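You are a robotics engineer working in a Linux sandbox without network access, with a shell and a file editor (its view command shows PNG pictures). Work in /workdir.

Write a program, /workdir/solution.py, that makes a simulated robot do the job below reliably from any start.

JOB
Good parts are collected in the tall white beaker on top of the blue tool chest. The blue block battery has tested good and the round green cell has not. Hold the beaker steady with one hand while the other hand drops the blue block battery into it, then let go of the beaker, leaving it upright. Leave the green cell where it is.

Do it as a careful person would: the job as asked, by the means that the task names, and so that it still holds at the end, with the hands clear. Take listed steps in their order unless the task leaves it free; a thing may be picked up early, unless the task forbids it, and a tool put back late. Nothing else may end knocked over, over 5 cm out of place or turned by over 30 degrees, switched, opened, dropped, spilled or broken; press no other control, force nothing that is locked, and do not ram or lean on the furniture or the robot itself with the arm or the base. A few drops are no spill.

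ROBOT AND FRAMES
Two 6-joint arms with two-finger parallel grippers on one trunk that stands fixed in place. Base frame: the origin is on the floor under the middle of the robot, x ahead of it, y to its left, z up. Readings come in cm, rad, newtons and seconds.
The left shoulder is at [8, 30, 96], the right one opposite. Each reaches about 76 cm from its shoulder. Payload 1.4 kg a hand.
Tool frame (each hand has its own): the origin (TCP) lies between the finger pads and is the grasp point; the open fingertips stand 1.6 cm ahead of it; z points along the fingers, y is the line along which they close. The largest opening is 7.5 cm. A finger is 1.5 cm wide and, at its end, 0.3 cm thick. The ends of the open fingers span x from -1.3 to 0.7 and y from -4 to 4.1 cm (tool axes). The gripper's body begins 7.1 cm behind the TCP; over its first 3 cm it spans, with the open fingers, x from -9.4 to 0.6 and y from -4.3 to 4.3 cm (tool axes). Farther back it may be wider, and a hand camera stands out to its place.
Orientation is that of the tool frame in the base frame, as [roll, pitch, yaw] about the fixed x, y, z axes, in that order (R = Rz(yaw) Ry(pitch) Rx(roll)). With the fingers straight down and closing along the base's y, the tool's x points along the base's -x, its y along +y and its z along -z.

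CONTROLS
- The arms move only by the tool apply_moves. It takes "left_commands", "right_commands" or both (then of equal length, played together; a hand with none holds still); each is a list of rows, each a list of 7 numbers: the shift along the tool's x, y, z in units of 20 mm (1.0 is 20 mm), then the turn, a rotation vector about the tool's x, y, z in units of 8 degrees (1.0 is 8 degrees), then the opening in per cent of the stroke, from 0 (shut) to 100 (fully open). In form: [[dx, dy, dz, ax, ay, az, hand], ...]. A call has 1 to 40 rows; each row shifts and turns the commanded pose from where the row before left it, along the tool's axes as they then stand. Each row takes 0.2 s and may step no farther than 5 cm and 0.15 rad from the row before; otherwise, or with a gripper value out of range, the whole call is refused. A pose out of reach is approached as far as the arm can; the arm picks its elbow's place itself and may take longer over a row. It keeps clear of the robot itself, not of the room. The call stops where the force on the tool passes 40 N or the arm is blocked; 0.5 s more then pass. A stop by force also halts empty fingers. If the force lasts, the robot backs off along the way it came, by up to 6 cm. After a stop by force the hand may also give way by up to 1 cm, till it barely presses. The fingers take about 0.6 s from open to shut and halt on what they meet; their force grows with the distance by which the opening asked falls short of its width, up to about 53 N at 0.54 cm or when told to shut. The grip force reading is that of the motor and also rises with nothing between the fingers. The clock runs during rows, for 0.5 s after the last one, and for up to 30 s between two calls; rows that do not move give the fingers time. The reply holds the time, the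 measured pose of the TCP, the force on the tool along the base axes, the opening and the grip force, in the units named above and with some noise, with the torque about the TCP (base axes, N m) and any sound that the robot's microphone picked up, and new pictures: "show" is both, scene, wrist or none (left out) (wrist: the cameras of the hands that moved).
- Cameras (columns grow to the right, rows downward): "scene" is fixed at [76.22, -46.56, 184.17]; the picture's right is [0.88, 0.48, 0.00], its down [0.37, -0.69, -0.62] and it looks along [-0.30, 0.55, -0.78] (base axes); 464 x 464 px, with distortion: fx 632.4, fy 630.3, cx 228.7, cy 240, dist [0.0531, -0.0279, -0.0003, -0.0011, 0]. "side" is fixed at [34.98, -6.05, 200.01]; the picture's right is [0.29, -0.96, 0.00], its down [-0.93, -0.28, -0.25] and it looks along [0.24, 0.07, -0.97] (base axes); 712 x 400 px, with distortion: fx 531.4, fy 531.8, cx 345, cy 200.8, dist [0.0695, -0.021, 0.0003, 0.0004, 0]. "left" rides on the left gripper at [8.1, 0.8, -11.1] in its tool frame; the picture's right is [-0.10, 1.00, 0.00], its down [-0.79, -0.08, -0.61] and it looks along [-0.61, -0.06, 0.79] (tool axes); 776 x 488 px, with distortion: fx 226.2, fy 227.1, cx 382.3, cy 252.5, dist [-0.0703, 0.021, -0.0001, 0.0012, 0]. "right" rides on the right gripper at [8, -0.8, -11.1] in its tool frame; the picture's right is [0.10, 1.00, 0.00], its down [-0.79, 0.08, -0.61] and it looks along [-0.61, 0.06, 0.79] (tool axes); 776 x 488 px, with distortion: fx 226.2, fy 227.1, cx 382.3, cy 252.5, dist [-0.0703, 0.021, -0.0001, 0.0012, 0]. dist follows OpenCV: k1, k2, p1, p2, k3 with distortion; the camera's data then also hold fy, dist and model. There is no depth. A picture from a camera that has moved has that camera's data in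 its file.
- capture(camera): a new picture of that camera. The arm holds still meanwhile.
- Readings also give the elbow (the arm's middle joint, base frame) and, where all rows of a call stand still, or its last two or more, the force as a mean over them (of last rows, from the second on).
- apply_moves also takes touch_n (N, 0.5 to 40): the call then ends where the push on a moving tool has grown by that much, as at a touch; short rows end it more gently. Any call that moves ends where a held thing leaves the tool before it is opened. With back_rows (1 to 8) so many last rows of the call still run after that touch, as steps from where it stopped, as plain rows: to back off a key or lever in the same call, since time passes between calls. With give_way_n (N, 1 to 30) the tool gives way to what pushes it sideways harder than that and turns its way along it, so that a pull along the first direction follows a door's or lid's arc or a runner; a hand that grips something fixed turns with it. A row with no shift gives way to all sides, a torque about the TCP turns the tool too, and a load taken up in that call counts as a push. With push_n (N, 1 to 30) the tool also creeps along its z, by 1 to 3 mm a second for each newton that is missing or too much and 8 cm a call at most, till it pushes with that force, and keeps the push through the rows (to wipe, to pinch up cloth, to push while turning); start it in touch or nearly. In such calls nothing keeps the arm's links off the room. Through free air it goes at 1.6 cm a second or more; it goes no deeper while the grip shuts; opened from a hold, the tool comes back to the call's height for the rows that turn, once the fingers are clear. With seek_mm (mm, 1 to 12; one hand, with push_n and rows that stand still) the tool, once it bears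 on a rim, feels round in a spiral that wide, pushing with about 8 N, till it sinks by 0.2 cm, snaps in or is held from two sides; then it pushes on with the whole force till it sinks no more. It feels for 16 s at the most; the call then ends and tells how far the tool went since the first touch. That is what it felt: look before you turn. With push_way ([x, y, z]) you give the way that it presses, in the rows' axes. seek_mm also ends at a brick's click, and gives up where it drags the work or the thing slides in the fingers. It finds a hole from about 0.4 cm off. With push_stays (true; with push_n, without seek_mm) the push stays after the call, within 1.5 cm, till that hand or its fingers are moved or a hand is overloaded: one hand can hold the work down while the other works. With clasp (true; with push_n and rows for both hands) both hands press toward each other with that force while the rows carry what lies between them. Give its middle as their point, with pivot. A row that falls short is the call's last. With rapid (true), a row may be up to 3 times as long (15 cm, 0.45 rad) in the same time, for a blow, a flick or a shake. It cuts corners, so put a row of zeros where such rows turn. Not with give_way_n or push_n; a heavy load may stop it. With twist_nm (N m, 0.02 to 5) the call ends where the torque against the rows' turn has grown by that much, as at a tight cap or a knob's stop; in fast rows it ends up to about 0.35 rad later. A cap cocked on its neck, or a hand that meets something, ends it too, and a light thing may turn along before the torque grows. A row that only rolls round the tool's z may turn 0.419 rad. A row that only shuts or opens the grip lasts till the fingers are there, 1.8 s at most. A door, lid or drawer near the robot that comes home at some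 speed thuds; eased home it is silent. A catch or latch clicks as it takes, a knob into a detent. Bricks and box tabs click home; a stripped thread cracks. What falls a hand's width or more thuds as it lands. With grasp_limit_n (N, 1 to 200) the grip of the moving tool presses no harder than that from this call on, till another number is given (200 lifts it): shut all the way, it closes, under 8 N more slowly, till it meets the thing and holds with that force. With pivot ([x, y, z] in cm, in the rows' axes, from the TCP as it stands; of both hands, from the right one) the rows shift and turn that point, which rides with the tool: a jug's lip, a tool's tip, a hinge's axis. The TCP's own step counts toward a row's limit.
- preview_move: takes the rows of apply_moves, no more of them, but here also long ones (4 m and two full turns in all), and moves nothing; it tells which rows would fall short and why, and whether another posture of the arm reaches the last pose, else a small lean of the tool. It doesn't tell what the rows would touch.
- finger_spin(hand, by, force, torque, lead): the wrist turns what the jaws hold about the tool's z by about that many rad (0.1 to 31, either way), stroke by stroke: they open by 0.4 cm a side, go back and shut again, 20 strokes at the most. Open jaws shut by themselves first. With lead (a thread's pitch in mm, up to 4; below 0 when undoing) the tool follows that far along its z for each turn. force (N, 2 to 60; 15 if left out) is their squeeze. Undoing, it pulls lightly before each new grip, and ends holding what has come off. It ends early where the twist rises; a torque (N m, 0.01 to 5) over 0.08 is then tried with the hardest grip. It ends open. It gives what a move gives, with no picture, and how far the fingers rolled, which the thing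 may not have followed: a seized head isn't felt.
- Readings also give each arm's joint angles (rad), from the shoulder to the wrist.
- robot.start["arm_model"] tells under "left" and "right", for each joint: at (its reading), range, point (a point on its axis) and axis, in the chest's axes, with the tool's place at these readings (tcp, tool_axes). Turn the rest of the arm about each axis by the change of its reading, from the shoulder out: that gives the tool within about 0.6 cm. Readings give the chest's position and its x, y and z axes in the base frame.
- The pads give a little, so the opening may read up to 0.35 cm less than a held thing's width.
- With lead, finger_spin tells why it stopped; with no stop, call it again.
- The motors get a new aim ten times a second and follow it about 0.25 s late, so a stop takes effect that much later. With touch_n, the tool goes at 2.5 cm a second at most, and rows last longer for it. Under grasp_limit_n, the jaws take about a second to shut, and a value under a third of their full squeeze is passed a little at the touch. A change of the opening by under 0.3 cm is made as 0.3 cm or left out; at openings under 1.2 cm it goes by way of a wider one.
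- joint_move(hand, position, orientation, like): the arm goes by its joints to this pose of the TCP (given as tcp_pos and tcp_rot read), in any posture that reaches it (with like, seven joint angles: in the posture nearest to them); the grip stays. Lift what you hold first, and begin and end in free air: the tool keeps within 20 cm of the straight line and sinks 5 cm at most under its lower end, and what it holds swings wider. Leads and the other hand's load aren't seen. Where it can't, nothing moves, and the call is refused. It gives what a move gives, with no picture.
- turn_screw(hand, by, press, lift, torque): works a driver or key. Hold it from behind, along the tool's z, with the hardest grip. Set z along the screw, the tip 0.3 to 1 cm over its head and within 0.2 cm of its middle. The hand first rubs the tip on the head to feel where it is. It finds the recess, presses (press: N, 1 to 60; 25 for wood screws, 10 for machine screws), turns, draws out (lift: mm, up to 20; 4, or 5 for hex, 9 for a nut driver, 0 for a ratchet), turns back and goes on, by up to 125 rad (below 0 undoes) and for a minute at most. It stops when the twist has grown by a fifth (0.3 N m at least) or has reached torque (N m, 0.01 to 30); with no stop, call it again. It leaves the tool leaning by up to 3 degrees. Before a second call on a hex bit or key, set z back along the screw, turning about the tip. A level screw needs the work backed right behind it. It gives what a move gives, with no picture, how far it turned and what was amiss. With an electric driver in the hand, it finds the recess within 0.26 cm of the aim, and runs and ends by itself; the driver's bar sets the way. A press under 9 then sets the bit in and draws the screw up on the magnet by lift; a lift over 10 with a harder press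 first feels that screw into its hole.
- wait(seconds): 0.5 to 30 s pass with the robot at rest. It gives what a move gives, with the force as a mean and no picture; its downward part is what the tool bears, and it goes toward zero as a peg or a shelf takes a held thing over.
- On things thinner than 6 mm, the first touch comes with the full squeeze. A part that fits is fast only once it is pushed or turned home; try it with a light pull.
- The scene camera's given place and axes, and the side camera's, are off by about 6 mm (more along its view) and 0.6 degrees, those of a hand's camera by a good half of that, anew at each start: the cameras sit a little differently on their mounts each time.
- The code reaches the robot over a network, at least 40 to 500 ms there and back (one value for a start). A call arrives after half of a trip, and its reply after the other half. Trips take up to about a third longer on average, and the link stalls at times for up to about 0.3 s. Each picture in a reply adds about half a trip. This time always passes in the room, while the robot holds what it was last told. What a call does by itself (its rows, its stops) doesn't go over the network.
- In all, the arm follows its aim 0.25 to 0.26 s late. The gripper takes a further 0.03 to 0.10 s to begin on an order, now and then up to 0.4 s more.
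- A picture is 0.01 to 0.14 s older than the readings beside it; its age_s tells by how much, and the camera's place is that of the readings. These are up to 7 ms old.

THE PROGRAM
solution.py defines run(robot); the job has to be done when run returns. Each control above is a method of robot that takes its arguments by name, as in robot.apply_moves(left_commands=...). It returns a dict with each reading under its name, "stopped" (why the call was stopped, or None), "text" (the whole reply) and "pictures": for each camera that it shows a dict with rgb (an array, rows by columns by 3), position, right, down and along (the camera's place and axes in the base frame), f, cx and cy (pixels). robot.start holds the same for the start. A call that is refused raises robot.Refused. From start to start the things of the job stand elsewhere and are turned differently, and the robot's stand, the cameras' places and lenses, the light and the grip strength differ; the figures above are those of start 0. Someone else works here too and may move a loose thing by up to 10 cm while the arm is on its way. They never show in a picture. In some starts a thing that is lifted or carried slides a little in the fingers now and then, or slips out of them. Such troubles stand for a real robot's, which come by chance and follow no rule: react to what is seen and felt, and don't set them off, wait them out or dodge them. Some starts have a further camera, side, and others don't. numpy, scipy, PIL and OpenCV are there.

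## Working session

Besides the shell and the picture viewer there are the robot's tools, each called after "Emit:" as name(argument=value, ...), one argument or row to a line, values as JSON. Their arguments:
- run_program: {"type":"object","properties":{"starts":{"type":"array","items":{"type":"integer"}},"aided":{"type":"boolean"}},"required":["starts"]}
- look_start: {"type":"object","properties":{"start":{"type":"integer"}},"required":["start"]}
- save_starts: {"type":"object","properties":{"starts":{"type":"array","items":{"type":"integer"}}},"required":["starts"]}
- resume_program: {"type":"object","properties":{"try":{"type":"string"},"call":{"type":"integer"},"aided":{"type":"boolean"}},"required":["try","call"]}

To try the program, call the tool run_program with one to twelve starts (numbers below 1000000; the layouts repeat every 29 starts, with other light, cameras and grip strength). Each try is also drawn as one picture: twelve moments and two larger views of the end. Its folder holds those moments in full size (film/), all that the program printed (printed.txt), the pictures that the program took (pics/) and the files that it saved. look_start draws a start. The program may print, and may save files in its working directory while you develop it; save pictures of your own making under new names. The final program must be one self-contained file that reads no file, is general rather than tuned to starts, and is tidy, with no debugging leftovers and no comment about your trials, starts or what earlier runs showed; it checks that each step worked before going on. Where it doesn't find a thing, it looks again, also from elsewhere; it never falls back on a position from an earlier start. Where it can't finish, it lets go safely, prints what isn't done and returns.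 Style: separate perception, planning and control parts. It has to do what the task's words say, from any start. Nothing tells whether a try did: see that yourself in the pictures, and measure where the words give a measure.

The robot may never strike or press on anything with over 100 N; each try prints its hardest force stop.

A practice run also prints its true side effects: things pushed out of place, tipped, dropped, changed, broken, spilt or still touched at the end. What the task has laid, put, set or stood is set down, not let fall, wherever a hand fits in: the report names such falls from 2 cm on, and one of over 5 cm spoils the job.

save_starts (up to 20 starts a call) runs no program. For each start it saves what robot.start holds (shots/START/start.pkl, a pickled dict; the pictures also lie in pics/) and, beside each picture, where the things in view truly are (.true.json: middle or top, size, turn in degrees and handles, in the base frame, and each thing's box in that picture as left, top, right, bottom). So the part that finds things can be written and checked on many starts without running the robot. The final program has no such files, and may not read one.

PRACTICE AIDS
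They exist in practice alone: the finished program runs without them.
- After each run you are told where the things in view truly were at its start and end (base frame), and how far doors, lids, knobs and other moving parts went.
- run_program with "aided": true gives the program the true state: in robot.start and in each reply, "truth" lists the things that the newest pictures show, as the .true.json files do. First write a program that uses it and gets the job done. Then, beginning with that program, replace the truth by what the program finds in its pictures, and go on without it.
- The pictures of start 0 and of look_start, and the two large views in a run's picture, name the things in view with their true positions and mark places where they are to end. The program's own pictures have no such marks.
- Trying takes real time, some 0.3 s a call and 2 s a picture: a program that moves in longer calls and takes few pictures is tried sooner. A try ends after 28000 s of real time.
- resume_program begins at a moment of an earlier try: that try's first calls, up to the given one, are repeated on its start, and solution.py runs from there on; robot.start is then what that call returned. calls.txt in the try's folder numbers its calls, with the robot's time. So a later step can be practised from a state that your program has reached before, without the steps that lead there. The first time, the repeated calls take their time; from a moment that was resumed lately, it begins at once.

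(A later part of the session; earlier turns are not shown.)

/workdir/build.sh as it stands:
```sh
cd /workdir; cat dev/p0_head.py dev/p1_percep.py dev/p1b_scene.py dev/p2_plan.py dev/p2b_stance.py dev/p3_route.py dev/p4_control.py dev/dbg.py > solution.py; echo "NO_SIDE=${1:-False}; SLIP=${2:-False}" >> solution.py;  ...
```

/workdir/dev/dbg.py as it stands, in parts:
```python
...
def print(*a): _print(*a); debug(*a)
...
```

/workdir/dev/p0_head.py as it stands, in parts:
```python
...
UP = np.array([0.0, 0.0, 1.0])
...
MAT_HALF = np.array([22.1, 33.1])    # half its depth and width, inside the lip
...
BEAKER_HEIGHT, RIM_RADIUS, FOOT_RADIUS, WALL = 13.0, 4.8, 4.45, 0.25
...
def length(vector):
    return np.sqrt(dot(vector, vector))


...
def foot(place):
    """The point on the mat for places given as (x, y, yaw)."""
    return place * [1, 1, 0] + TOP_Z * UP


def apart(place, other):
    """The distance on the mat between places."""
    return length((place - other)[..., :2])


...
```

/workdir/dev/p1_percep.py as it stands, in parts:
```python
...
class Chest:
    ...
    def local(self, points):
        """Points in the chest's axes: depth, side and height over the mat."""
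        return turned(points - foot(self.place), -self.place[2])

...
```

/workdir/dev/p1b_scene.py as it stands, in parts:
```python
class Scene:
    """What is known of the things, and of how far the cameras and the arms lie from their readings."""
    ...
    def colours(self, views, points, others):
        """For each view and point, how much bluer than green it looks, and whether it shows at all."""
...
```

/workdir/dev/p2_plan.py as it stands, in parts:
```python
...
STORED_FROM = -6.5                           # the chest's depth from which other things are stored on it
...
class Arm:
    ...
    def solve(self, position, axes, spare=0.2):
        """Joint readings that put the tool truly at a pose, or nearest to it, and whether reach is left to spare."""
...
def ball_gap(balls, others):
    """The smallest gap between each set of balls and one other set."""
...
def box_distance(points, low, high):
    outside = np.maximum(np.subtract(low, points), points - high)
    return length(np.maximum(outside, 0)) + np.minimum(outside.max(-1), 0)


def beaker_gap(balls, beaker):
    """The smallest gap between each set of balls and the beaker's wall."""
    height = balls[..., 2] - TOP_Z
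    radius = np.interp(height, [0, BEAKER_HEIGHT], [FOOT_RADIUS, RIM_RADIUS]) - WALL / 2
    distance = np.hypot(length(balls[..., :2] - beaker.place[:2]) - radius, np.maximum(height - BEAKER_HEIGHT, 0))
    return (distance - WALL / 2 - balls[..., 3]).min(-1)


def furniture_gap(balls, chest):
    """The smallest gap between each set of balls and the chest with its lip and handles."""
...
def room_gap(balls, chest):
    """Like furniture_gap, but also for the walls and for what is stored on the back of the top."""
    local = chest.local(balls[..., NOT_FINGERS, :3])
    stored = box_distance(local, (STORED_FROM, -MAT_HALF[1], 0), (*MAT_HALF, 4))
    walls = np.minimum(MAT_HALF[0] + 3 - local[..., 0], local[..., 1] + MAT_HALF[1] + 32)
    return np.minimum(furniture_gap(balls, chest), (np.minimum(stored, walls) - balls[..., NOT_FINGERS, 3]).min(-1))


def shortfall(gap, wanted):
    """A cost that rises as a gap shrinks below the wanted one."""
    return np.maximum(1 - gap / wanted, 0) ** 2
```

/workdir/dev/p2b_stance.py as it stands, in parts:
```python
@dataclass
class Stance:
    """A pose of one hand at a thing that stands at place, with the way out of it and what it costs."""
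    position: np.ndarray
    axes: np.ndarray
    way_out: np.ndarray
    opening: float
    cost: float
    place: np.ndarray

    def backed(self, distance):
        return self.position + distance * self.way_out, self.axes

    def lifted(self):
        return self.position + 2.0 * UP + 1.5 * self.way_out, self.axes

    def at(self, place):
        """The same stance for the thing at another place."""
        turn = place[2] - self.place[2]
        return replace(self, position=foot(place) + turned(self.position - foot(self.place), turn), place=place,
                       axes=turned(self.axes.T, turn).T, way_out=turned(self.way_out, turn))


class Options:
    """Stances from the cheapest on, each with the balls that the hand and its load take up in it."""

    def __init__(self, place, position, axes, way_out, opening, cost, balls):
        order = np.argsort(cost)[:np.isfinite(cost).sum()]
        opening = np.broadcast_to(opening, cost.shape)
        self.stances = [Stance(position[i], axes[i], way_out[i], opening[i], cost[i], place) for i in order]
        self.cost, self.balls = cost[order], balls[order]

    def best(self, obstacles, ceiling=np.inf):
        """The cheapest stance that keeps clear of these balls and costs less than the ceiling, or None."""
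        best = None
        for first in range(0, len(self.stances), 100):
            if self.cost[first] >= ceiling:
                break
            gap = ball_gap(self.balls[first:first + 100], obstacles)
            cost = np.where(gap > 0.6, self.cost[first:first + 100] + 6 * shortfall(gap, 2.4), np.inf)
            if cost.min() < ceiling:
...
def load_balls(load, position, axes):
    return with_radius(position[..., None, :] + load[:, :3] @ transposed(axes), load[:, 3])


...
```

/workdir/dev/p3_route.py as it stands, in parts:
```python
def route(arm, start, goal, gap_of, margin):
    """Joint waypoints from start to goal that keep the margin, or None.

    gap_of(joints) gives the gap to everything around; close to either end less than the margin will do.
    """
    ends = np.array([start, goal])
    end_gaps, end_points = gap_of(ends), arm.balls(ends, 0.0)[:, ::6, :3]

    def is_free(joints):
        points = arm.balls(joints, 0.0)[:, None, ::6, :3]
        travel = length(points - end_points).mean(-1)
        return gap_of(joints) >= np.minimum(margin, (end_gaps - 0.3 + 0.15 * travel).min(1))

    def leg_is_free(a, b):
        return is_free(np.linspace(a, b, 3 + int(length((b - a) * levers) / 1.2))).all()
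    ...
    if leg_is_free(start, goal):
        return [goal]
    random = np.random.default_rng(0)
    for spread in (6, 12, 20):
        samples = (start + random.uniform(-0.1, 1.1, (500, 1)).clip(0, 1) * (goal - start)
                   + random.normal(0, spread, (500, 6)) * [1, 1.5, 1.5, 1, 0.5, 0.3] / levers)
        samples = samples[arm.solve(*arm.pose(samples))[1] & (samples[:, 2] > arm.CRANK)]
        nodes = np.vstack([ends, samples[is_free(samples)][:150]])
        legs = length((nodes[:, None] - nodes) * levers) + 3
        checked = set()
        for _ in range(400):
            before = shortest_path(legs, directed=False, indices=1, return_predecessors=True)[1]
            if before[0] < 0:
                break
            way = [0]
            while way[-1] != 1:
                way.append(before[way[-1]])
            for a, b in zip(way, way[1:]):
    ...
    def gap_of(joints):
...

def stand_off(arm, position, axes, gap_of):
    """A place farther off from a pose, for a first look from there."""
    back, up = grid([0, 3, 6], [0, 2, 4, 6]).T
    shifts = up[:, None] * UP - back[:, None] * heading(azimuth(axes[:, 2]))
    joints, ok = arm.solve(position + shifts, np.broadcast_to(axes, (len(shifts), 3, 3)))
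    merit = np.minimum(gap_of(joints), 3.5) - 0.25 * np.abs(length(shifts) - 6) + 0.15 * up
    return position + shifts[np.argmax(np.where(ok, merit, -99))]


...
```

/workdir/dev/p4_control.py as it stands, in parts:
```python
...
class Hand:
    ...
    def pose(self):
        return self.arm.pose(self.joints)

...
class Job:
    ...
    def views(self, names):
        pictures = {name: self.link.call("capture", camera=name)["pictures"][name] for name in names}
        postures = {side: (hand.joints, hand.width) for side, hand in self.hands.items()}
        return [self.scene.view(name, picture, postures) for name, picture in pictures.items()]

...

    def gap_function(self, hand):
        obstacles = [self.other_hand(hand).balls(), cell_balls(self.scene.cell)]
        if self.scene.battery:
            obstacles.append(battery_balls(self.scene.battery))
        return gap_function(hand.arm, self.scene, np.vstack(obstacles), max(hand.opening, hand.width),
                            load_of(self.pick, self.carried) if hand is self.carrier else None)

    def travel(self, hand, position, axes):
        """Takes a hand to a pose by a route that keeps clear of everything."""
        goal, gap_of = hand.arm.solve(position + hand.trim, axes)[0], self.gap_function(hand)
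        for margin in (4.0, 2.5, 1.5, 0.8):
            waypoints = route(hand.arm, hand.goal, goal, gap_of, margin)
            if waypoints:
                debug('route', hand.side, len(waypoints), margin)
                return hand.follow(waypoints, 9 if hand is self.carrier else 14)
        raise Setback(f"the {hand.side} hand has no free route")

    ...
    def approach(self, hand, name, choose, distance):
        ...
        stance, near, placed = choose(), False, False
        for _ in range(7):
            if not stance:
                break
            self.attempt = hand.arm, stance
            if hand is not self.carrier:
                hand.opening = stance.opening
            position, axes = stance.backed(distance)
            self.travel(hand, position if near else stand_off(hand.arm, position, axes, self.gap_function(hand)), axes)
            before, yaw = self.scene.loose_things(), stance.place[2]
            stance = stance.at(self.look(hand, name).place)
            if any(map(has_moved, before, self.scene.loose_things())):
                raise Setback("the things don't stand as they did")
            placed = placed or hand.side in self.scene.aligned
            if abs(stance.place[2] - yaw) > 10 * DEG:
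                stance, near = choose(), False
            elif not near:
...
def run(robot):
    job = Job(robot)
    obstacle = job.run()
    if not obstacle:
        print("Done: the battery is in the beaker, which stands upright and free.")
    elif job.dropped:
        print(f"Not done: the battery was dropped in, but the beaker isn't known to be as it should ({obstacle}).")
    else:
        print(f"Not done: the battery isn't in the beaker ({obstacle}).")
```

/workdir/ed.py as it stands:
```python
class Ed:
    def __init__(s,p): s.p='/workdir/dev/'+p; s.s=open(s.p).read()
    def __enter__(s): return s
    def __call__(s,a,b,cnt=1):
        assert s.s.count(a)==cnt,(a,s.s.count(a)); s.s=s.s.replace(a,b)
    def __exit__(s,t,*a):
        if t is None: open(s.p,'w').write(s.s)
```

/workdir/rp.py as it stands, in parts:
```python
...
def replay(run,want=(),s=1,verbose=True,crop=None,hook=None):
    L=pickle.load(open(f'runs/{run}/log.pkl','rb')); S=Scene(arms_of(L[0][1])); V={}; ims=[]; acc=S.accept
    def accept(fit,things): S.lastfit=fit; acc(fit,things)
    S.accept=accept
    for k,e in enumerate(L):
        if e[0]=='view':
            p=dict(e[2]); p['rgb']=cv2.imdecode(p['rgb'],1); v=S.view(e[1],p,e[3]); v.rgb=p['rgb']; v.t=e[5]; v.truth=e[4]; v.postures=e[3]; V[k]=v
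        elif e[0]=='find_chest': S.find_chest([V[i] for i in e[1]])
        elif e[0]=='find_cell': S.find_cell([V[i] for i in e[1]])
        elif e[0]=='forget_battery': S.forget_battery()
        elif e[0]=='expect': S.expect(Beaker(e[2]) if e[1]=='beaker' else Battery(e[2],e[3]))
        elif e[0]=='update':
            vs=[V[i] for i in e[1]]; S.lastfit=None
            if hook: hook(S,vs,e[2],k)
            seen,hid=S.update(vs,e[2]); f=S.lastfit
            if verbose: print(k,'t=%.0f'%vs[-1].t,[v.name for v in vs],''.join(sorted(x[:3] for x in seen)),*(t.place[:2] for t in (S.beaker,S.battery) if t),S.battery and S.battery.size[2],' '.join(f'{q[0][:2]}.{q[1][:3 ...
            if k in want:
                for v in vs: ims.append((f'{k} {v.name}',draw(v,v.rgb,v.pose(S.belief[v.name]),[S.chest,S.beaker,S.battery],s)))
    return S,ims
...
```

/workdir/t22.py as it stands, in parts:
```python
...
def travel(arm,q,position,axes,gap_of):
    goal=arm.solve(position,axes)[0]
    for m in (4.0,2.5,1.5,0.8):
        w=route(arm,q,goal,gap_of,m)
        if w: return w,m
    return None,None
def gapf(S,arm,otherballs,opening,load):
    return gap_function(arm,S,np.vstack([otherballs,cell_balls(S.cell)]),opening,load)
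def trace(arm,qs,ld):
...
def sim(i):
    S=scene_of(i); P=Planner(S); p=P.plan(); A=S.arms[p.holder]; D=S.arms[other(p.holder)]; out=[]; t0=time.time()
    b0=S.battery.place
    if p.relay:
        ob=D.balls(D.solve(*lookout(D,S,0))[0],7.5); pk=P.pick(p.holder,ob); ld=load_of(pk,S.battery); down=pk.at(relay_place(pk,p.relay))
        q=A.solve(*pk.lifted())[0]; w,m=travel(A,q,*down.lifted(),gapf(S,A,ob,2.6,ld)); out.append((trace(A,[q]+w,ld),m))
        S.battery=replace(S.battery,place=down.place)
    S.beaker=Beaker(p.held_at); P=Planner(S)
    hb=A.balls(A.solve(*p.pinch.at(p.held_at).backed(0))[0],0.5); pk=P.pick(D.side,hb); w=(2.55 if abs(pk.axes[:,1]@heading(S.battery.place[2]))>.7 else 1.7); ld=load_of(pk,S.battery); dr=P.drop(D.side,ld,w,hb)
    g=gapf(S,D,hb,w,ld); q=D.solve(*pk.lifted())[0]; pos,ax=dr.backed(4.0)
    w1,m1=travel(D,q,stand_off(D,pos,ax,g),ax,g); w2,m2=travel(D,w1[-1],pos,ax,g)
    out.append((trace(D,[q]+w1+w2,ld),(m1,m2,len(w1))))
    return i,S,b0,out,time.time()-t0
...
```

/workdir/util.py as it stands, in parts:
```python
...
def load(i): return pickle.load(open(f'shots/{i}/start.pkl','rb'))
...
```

View /workdir/v/m.png

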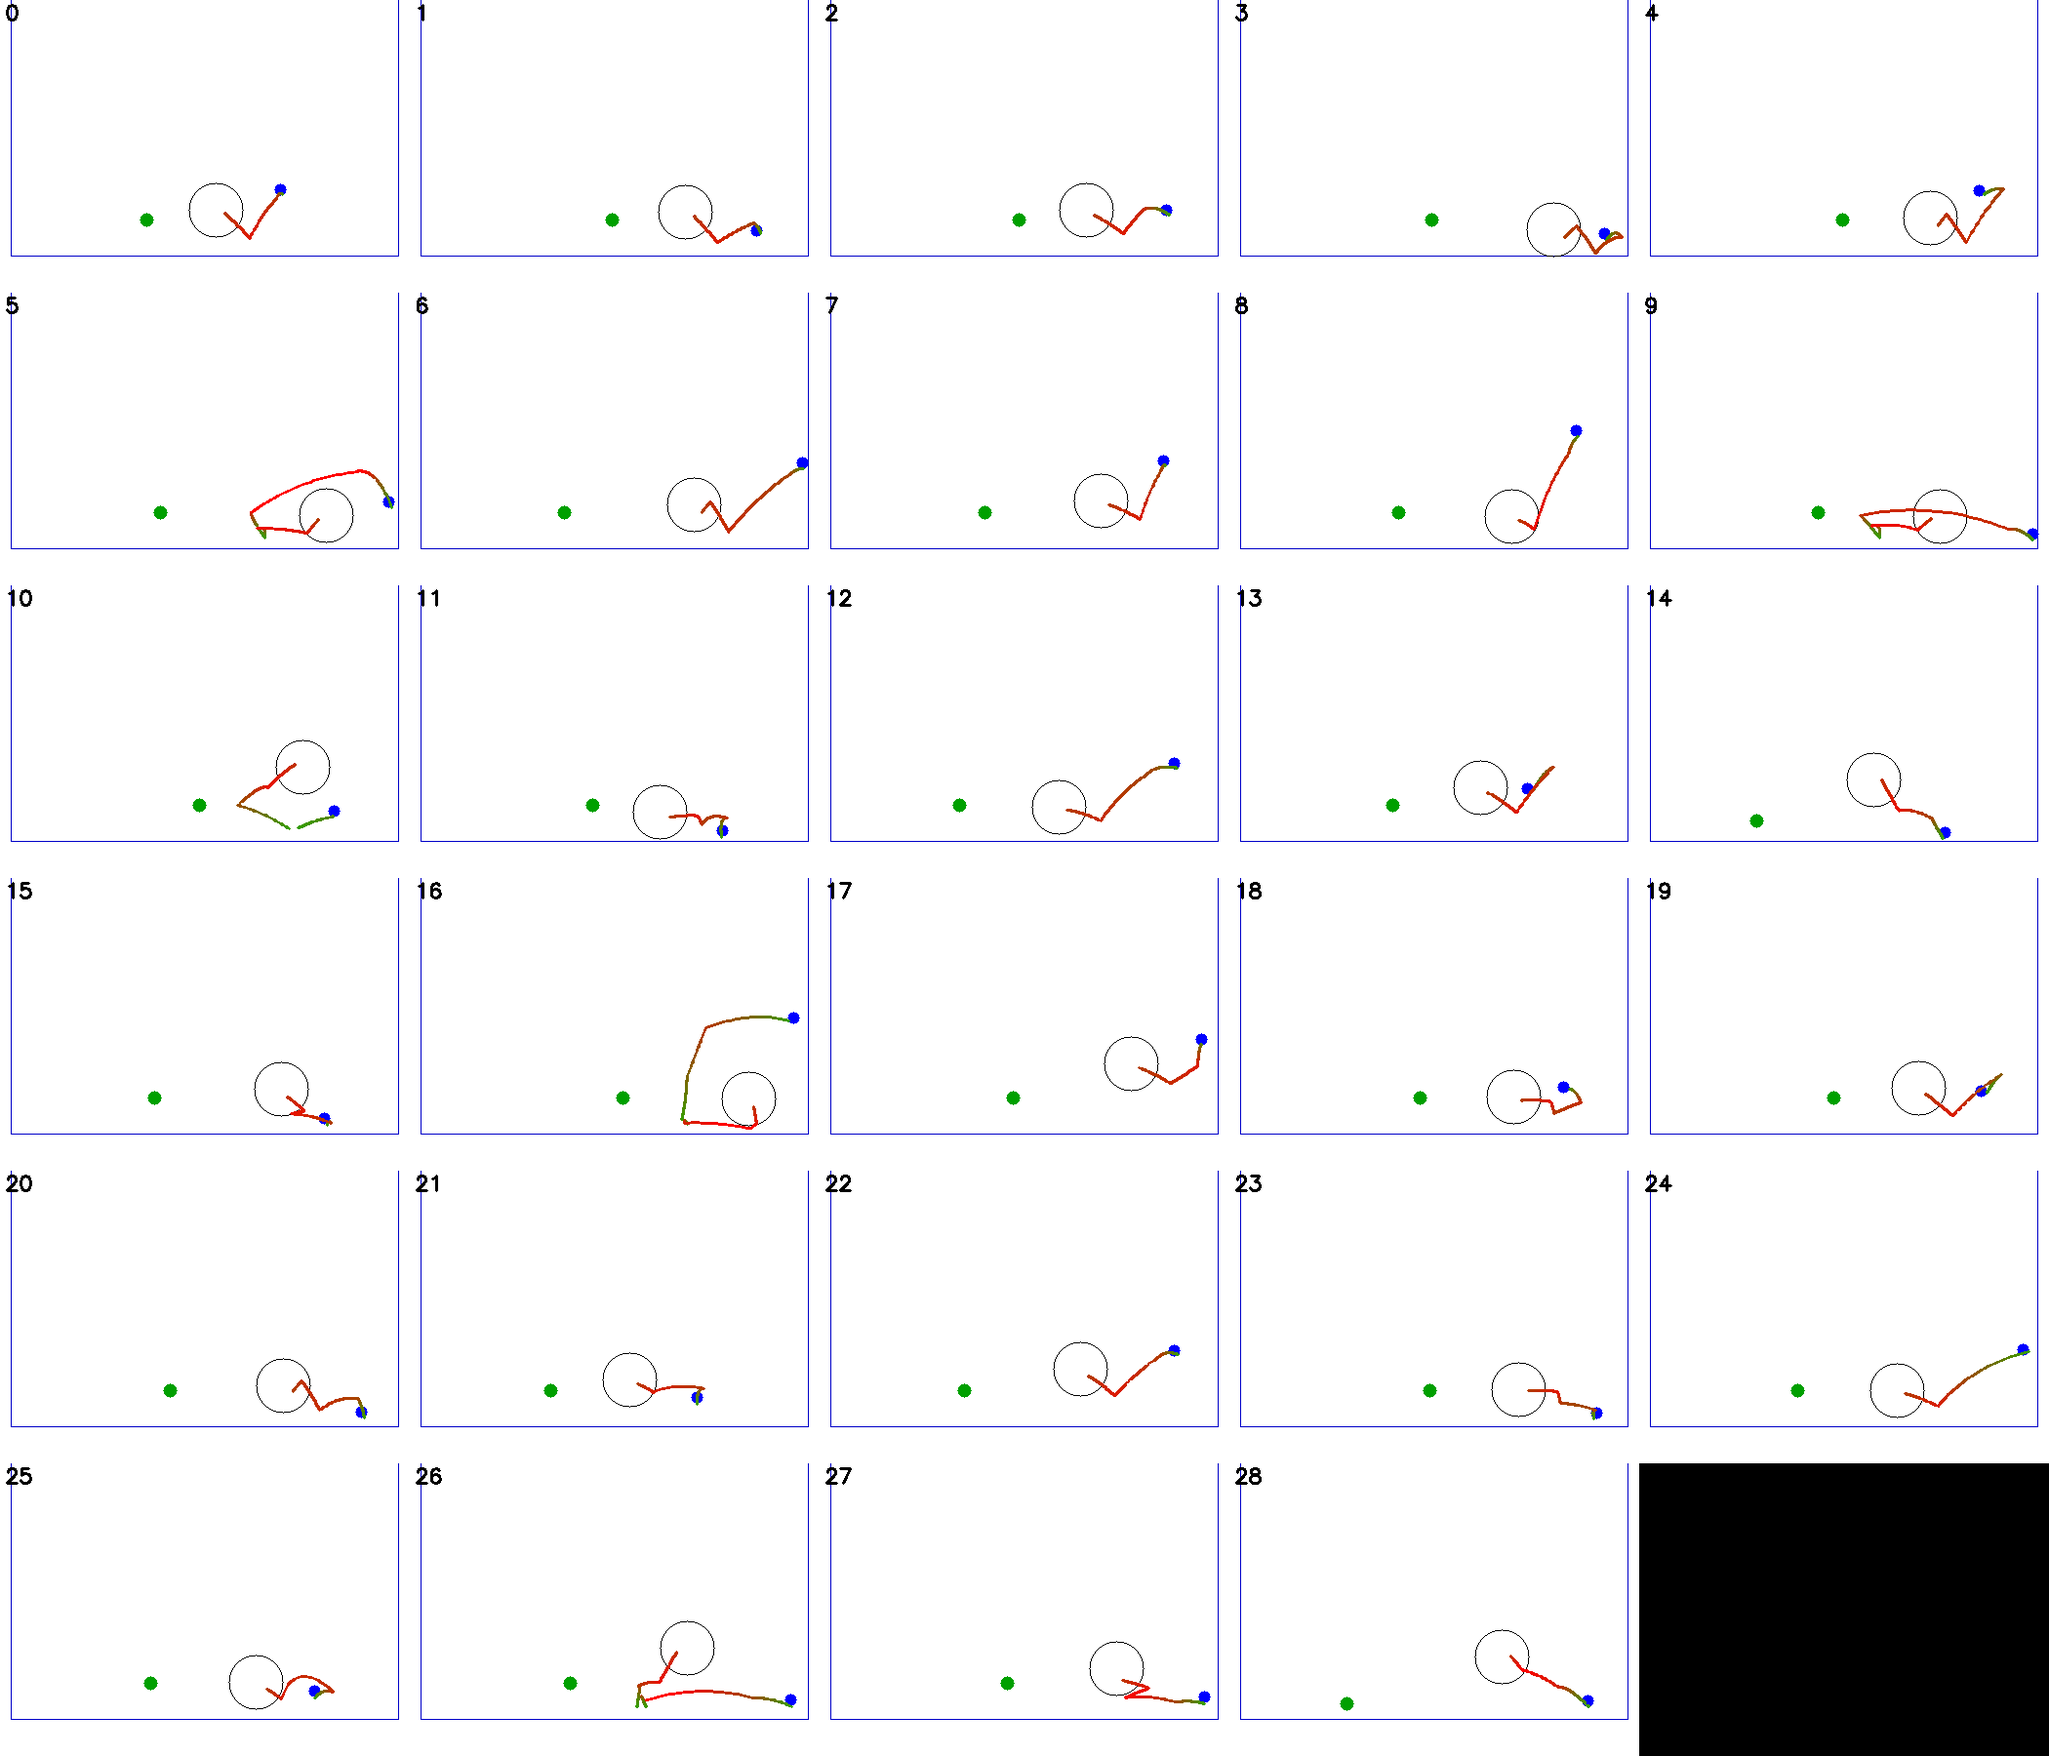

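```bash
cd /workdir; cat dev/p0_head.py; grep -n "def find_cell" -A22 dev/p1b_scene.py; grep -n "cell" dev/p1b_scene.py dev/p1_percep.py; python3 - <<'E'
from rp import *
import glob
for d in sorted(glob.glob('runs/029*')):
    L=pickle.load(open(d+'/log.pkl','rb'))
    fc=Scene.find_cell; rec=[]
    def f(S,vs,fc=fc):
        fc(S,vs); rec.append(None if S.cell is None else S.cell[:2].copy())
    Scene.find_cell=f
    try: replay(d[5:],verbose=False)
    finally: Scene.find_cell=fc
    r=np.array([x for x in rec if x is not None]); print(d,len(rec),len(r),'first',r[0],'last-first %.2f'%length(r[-1]-r[0]),'max %.2f'%length(r-r[0]).max(),flush=True)
E
```

```text
"""Hold the beaker by its rim with one hand and drop the block battery into it with the other.

Lengths are in cm and angles in rad, in the robot's base frame.
"""
import copy
from dataclasses import dataclass, replace

import cv2
import numpy as np
from scipy.sparse.csgraph import shortest_path
from scipy.spatial.transform import Rotation

UP = np.array([0.0, 0.0, 1.0])
DEG = np.pi / 180
SIDES = ("left", "right")
STROKE = 7.5

# Sizes of the furniture and of the things of the job.
TOP_Z = 96.0                         # the mat on the chest
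MAT_HALF = np.array([22.1, 33.1])    # half its depth and width, inside the lip
LIP_WIDTH, LIP_HEIGHT = 1.0, 0.9
BEAKER_HEIGHT, RIM_RADIUS, FOOT_RADIUS, WALL = 13.0, 4.8, 4.45, 0.25
RIM_Z = TOP_Z + BEAKER_HEIGHT
STANDING, ON_EDGE, FLAT = (2.55, 1.7, 4.45), (4.45, 1.7, 2.55), (4.45, 2.55, 1.7)


def heading(angle):
    """Level unit vectors at these azimuths."""
    angle = np.asarray(angle, float)
    return np.stack([np.cos(angle), np.sin(angle), np.zeros_like(angle)], -1)


def azimuth(vector):
    return np.arctan2(vector[..., 1], vector[..., 0])


def dot(a, b):
    return np.einsum("...i,...i->...", a, b)


def length(vector):
    return np.sqrt(dot(vector, vector))


def turned(vector, angle):
    """Vectors turned about the vertical."""
    c, s = np.cos(angle), np.sin(angle)
    x, y = c * vector[..., 0] - s * vector[..., 1], s * vector[..., 0] + c * vector[..., 1]
    return np.stack([x, y, np.broadcast_to(vector[..., 2], x.shape)], -1)


def transposed(matrix):
    return np.swapaxes(matrix, -1, -2)


def foot(place):
    """The point on the mat for places given as (x, y, yaw)."""
    return place * [1, 1, 0] + TOP_Z * UP


def apart(place, other):
    """The distance on the mat between places."""
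    return length((place - other)[..., :2])


def grid(*axes):
    """Every combination of the values on these axes, one a row."""
    return np.stack(np.meshgrid(*axes, indexing="ij"), -1).reshape(-1, len(axes))


159:    def find_cell(self, views):
160-        """Notes where the green cell lies, so that it can be kept clear of."""
161-        places = self.chest.places(0.5, 1)
162-        views = [view for view in views if view.name in self.aligned]
163-        green = np.clip(-self.colours(views, foot(places) + 0.7 * UP, ())[0] - 0.04, 0, 0.06).sum(0)
164-        if np.max(green) > 0.03:
165-            self.cell = np.median(places[green > 0.8 * green.max()], axis=0)
166-
167-    def colours(self, views, points, others):
168-        """For each view and point, how much bluer than green it looks, and whether it shows at all."""
169-        values, shown = np.zeros((2, len(views), len(points)))
170-        for k, view in enumerate(views):
171-            pose = view.pose(self.belief[view.name])
172-            pixels, inside = view.project(points, pose)
173-            shown[k] = inside & view.clear(pose[0], points, others)
174-            values[k] = shown[k] * view.sample(view.tint, pixels)
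175-        return values, shown
176-
177-
dev/p1b_scene.py:17:        self.chest = self.beaker = self.battery = self.cell = None
dev/p1b_scene.py:159:    def find_cell(self, views):
dev/p1b_scene.py:160:        """Notes where the green cell lies, so that it can be kept clear of."""
dev/p1b_scene.py:165:            self.cell = np.median(places[green > 0.8 * green.max()], axis=0)
runs/029_start206 15 15 first [59.48  6.52] last-first 1.74 max 1.75
runs/029_start213 15 15 first [59.47  6.2 ] last-first 0.38 max 0.88
runs/029_start218 13 13 first [29.1  48.31] last-first 0.64 max 0.64
runs/029_start219 20 20 first [31.15 45.54] last-first 0.71 max 31.14
runs/029_start229 29 29 first [64.42 12.81] last-first 0.30 max 1.11
runs/029_start230 13 13 first [31.76 45.74] last-first 0.29 max 1.29
runs/029_start231 15 15 first [60.92 25.94] last-first 0.21 max 1.89
Still running in the background as job /tmp/bash_jobs.1000/dc9c0ee25d4b (pid 8933).
```

```bash
cd /workdir; tail -13 /tmp/bash_jobs.1000/dc9c0ee25d4b/stdout; grep -n "STORED_FROM =" dev/*.py; python3 - <<'E'
from rp import *
def f(S,views):
    places = S.chest.places(0.5, 1); vs = [v for v in views if v.name in S.aligned]
    g = np.clip(-S.colours(vs, foot(places) + 0.7 * UP, ())[0] - 0.04, 0, 0.06); green=g.sum(0); k=green.argmax()
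    print('t=%.0f'%views[0].t,[v.name for v in vs],'max %.3f'%green.max(),g[:,k],'n',(green>0.8*green.max()).sum(),np.median(places[green > 0.8 * green.max()], axis=0) if green.max()>0 else None)
Scene.find_cell=f
replay('029_start219',verbose=False)
E
```

```text
dev/p1b_scene.py:165:            self.cell = np.median(places[green > 0.8 * green.max()], axis=0)
runs/029_start206 15 15 first [59.48  6.52] last-first 1.74 max 1.75
runs/029_start213 15 15 first [59.47  6.2 ] last-first 0.38 max 0.88
runs/029_start218 13 13 first [29.1  48.31] last-first 0.64 max 0.64
runs/029_start219 20 20 first [31.15 45.54] last-first 0.71 max 31.14
runs/029_start229 29 29 first [64.42 12.81] last-first 0.30 max 1.11
runs/029_start230 13 13 first [31.76 45.74] last-first 0.29 max 1.29
runs/029_start231 15 15 first [60.92 25.94] last-first 0.21 max 1.89
runs/029_start235 15 15 first [59.44  6.17] last-first 0.26 max 4.82
runs/029_start237 15 15 first [59.23 13.35] last-first 0.24 max 1.31
runs/029_start241 15 15 first [64.93 10.37] last-first 0.10 max 0.85
runs/029_start242 15 15 first [59.94  6.78] last-first 0.53 max 1.09
runs/029_start244 14 14 first [48.81 27.23] last-first 0.38 max 1.45
dev/p2_plan.py:6:STORED_FROM = -6.5                           # the chest's depth from which other things are stored on it
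t=14 ['scene', 'side', 'left', 'right'] max 0.120 [0.   0.06 0.   0.06] n 1 [31.15 45.54  0.  ]
t=30 ['scene', 'side', 'left'] max 0.021 [0.   0.   0.02] n 2 [58.8  45.77  0.  ]
t=37 ['scene', 'side', 'left'] max 0.023 [0.   0.   0.02] n 2 [60.55 44.72  0.  ]
t=58 ['scene', 'side', 'left'] max 0.060 [0.   0.   0.06] n 23 [32.67 44.86  0.  ]
t=83 ['scene', 'side', 'left', 'right'] max 0.120 [0.   0.06 0.   0.06] n 4 [30.96 45.78  0.  ]
t=94 ['scene', 'side', 'left'] max 0.060 [0.   0.06 0.  ] n 14 [31.66 45.05  0.  ]
t=99 ['scene', 'side', 'left'] max 0.060 [0.   0.06 0.  ] n 9 [32.17 44.52  0.  ]
t=110 ['scene', 'side', 'left', 'right'] max 0.120 [0.   0.06 0.   0.06] n 11 [31.83 44.89  0.  ]
t=120 ['scene', 'side', 'left'] max 0.060 [0.   0.06 0.  ] n 10 [32.18 44.72  0.  ]
t=125 ['scene', 'side', 'left'] max 0.060 [0.   0.06 0.  ] n 3 [32.52 44.18  0.  ]
t=131 ['scene', 'side', 'left'] max 0.038 [0.   0.   0.04] n 1 [60.46 46.22  0.  ]
t=140 ['scene', 'side', 'left'] max 0.039 [0.   0.   0.04] n 1 [61.86 42.68  0.  ]
t=164 ['scene', 'side', 'left'] max 0.000 [0. 0. 0.] n 0 None
t=174 ['scene', 'side', 'right'] max 0.060 [0.   0.   0.06] n 54 [32.1  46.03  0.  ]
t=179 ['scene', 'side', 'right'] max 0.000 [0. 0. 0.] n 0 None
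t=204 ['scene', 'side', 'right'] max 0.000 [0. 0. 0.] n 0 None
t=209 ['scene', 'side', 'right'] max 0.000 [0. 0. 0.] n 0 None
t=214 ['scene', 'side', 'right'] max 0.000 [0. 0. 0.] n 0 None
t=235 ['scene', 'side', 'left'] max 0.033 [0.   0.   0.03] n 1 [62.12 42.25  0.  ]
t=247 ['scene', 'side', 'left', 'right'] max 0.120 [0.   0.06 0.   0.06] n 12 [31.54 44.94  0.  ]
```

```bash
cd /workdir; python3 - <<'E'
from ed import Ed
src=open('dev/p3_route.py').read()
a=src.index('def gap_function'); b=src.index('def stand_off')
cls='''@dataclass
class Surroundings:
    """What an arm has to keep clear of, with this opening of its hand and this load in it, if any."""
    arm: Arm
    scene: Scene
    obstacles: np.ndarray
    opening: float
    load: np.ndarray = None

    def gap(self, joints):
        """The gap from the arm and its load to everything around; a load also has to stay over the mat."""
        balls, chest = self.arm.balls(joints, self.opening), self.scene.chest
        gaps = [room_gap(balls, chest)]
        if self.load is not None:
            held = load_balls(self.load + [0, 0, 0, 0.3], *self.arm.pose(joints))
            gaps += [furniture_gap(held, chest) + 1.5, inside_mat(held[..., :3].mean(-2), chest) + 1]
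            balls = np.concatenate([balls, held], -2)
        gaps.append(ball_gap(balls, self.obstacles))
        if self.scene.beaker:
            gaps.append(beaker_gap(balls, self.scene.beaker))
        else:
            above = box_distance(chest.local(balls[..., :3]), (*-MAT_HALF, 0), (*MAT_HALF, BEAKER_HEIGHT))
            gaps.append((above - balls[..., 3]).min(-1))
        return np.min(gaps, axis=0)

    def risk(self, joints):
        """A cost for carrying the load where a fall would end badly: by the edge, the stored things or the cell."""
        if self.load is None:
            return np.zeros(len(joints))
        middle, chest = load_balls(self.load, *self.arm.pose(joints))[..., :3].mean(-2), self.scene.chest
        free = np.minimum(inside_mat(middle, chest), STORED_FROM + 1 - chest.local(middle)[..., 0])
        to_cell = np.inf if self.scene.cell is None else apart(middle, self.scene.cell)
        return 10 * shortfall(free, 6) + 20 * shortfall(to_cell, 16)


def inside_mat(points, chest):
    """How far inside the mat's edge these points lie, seen from above."""
    return (MAT_HALF - np.abs(chest.local(points)[..., :2])).min(-1)


'''
open('dev/p3_route.py','w').write(cls+src[:a]+src[b:])
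with Ed('p3_route.py') as r:
    r('''def route(arm, start, goal, gap_of, margin):
    """Joint waypoints from start to goal that keep the margin, or None.

    gap_of(joints) gives the gap to everything around; close to either end less than the margin will do.
    """
    ends = np.array([start, goal])
    end_gaps, end_points = gap_of(ends), arm''','''def route(around, start, goal, margin):
    """Joint waypoints from start to goal that keep the margin, or None; close to either end less will do."""
    arm, ends = around.arm, np.array([start, goal])
    end_gaps, end_points = around.gap(ends), arm''')
    r('return gap_of(joints) >=','return around.gap(joints) >=')
    r('''        legs = length((nodes[:, None] - nodes) * levers) + 3
''','''        risk = around.risk(nodes)
        legs = length((nodes[:, None] - nodes) * levers) + 3 + risk[:, None] + risk
''')
    r('def stand_off(arm, position, axes, gap_of):','def stand_off(around, position, axes):')
    r('''    joints, ok = arm.solve(position + shifts, np.broadcast_to(axes, (len(shifts), 3, 3)))
    merit = np.minimum(gap_of(joints), 3.5) - 0.25 * np.abs(length(shifts) - 6) + 0.15 * up
''','''    joints, ok = around.arm.solve(position + shifts, np.broadcast_to(axes, (len(shifts), 3, 3)))
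    merit = np.minimum(around.gap(joints), 3.5) - 0.25 * np.abs(length(shifts) - 6) + 0.15 * (up - around.risk(joints))
''')
with Ed('p4_control.py') as r:
    r('def gap_function(self, hand):','def surroundings(self, hand):')
    r('return gap_function(hand.arm, self.scene','return Surroundings(hand.arm, self.scene')
    r('goal, gap_of = hand.arm.solve(position + hand.trim, axes)[0], self.gap_function(hand)','goal, around = hand.arm.solve(position + hand.trim, axes)[0], self.surroundings(hand)')
    r('route(hand.arm, hand.goal, goal, gap_of, margin)','route(around, hand.goal, goal, margin)')
    r('stand_off(hand.arm, position, axes, self.gap_function(hand))','stand_off(self.surroundings(hand), position, axes)')
    r('''        print(f"Not done: the battery isn't in the beaker ({obstacle}).")''','''        print(f"Not done: the battery isn't in the beaker ({obstacle}).")
    if job.scene.cell_shift() > 2.5:
        print(f"Not as asked: the green cell lies {job.scene.cell_shift():.0f} cm from where it was first seen.")''')
with Ed('p1b_scene.py') as r:
    r('self.chest = self.beaker = self.battery = self.cell = None','self.chest = self.beaker = self.battery = self.cell = self.first_cell = None')
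    r('''        if np.max(green) > 0.03:
            self.cell = np.median(places[green > 0.8 * green.max()], axis=0)
''','''        if np.max(green) > (0.03 if self.cell is None else 0.055):
            self.cell = np.median(places[green > 0.8 * green.max()], axis=0)
            self.first_cell = self.cell if self.first_cell is None else self.first_cell

    def cell_shift(self):
        return 0.0 if self.cell is None else apart(self.cell, self.first_cell)
''')
s=open('t22.py').read()
s=s.replace('route(arm,q,goal,gap_of,m)','route(gap_of,q,goal,m)').replace('gap_function(','Surroundings(').replace('stand_off(D,pos,ax,g)','stand_off(g,pos,ax)').replace('Pool(4)','Pool(2)')
open('t22.py','w').write(s)
E
grep -n "gap_function\|gap_of" dev/p*.py; time python3 t22.py "range(29)"
```

```text
0  | m(4.0, 4.0, 2) cell 13.3 inside 3.1 high-inside 3.1 top 22 len 29 0.6s
1  | m(4.0, 4.0, 2) cell 14.1 inside 3.9 high-inside 4.5 top 22 len 31 0.6s
2  | m(4.0, 4.0, 2) cell 12.9 inside 3.8 high-inside 3.8 top 22 len 28 0.6s
3  | m(4.0, 4.0, 2) cell 23.0 inside 0.6 high-inside 0.6 top 18 len 24 1.2s
4  | m(4.0, 4.0, 2) cell 16.4 inside 2.3 high-inside 2.3 top 20 len 32 0.6s
5  | m4.0 cell 15.5 inside 1.2 high-inside 1.9 top 30 len 68 | m(4.0, 4.0, 2) cell 16.8 inside 2.0 high-inside 2.7 top 23 len 33 1.6s
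6  | m(4.0, 4.0, 2) cell 23.5 inside 0.8 high-inside 2.5 top 20 len 34 0.6s
7  | m(4.0, 4.0, 2) cell 21.2 inside 6.3 high-inside 6.3 top 22 len 31 0.6s
8  | m(4.0, 4.0, 2) cell 20.6 inside 3.3 high-inside 3.3 top 24 len 34 0.7s
9  | m4.0 cell 7.3 inside 0.8 high-inside 1.7 top 20 len 56 | m(4.0, 4.0, 2) cell 8.9 inside 1.8 high-inside 3.2 top 24 len 34 1.6s
10  | m4.0 cell 17.4 inside 2.3 high-inside 4.0 top 9 len 10 | m(4.0, 4.0, 2) cell 6.6 inside 2.1 high-inside 3.7 top 23 len 31 1.1s
11  | m(4.0, 4.0, 2) cell 13.3 inside 0.7 high-inside 2.8 top 23 len 38 0.9s
12  | m(4.0, 4.0, 2) cell 18.4 inside 3.6 high-inside 3.6 top 20 len 31 0.6s
13  | m(4.0, 4.0, 2) cell 16.4 inside 4.9 high-inside 4.9 top 22 len 31 0.4s
14  | m(4.0, 4.0, 2) cell 22.5 inside 0.6 high-inside 3.6 top 23 len 32 0.4s
15  | m(4.0, 4.0, 2) cell 22.6 inside 1.6 high-inside 3.3 top 23 len 42 0.5s
16  | m4.0 cell 10.5 inside 2.5 high-inside 4.4 top 31 len 60 | m(1.5, 4.0, 3) cell 11.1 inside 0.9 high-inside 0.9 top 28 len 40 5.3s
17  | m(4.0, 4.0, 2) cell 22.2 inside 2.8 high-inside 3.3 top 20 len 28 0.6s
18  | m(4.0, 4.0, 2) cell 17.3 inside 3.6 high-inside 3.6 top 22 len 32 0.7s
19  | m(4.0, 4.0, 2) cell 15.6 inside 3.1 high-inside 3.1 top 22 len 30 0.5s
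20  | m(4.0, 4.0, 2) cell 21.0 inside 1.6 high-inside 2.8 top 20 len 28 0.7s
21  | m(4.0, 4.0, 2) cell 14.9 inside 3.9 high-inside 5.0 top 22 len 27 0.7s
22  | m(4.0, 4.0, 2) cell 21.2 inside 5.3 high-inside 5.3 top 22 len 31 0.4s
23  | m(4.0, 4.0, 2) cell 16.7 inside 1.4 high-inside 3.8 top 22 len 32 1.0s
24  | m(4.0, 4.0, 1) cell 18.4 inside 1.5 high-inside 3.6 top 22 len 32 0.4s
25  | m(4.0, 4.0, 2) cell 19.9 inside 3.5 high-inside 3.5 top 27 len 46 1.2s
26  | m4.0 cell 10.1 inside 2.2 high-inside 3.6 top 28 len 59 | m(4.0, 4.0, 2) cell 11.7 inside 2.2 high-inside 3.5 top 23 len 27 2.9s
27  | m(4.0, 4.0, 2) cell 19.6 inside 2.3 high-inside 3.7 top 25 len 36 0.4s
28  | m(4.0, 4.0, 2) cell 29.2 inside 2.1 high-inside 3.4 top 25 len 31 0.4s
real	0m44.529s
user	1m9.642s
sys	0m3.817s
```

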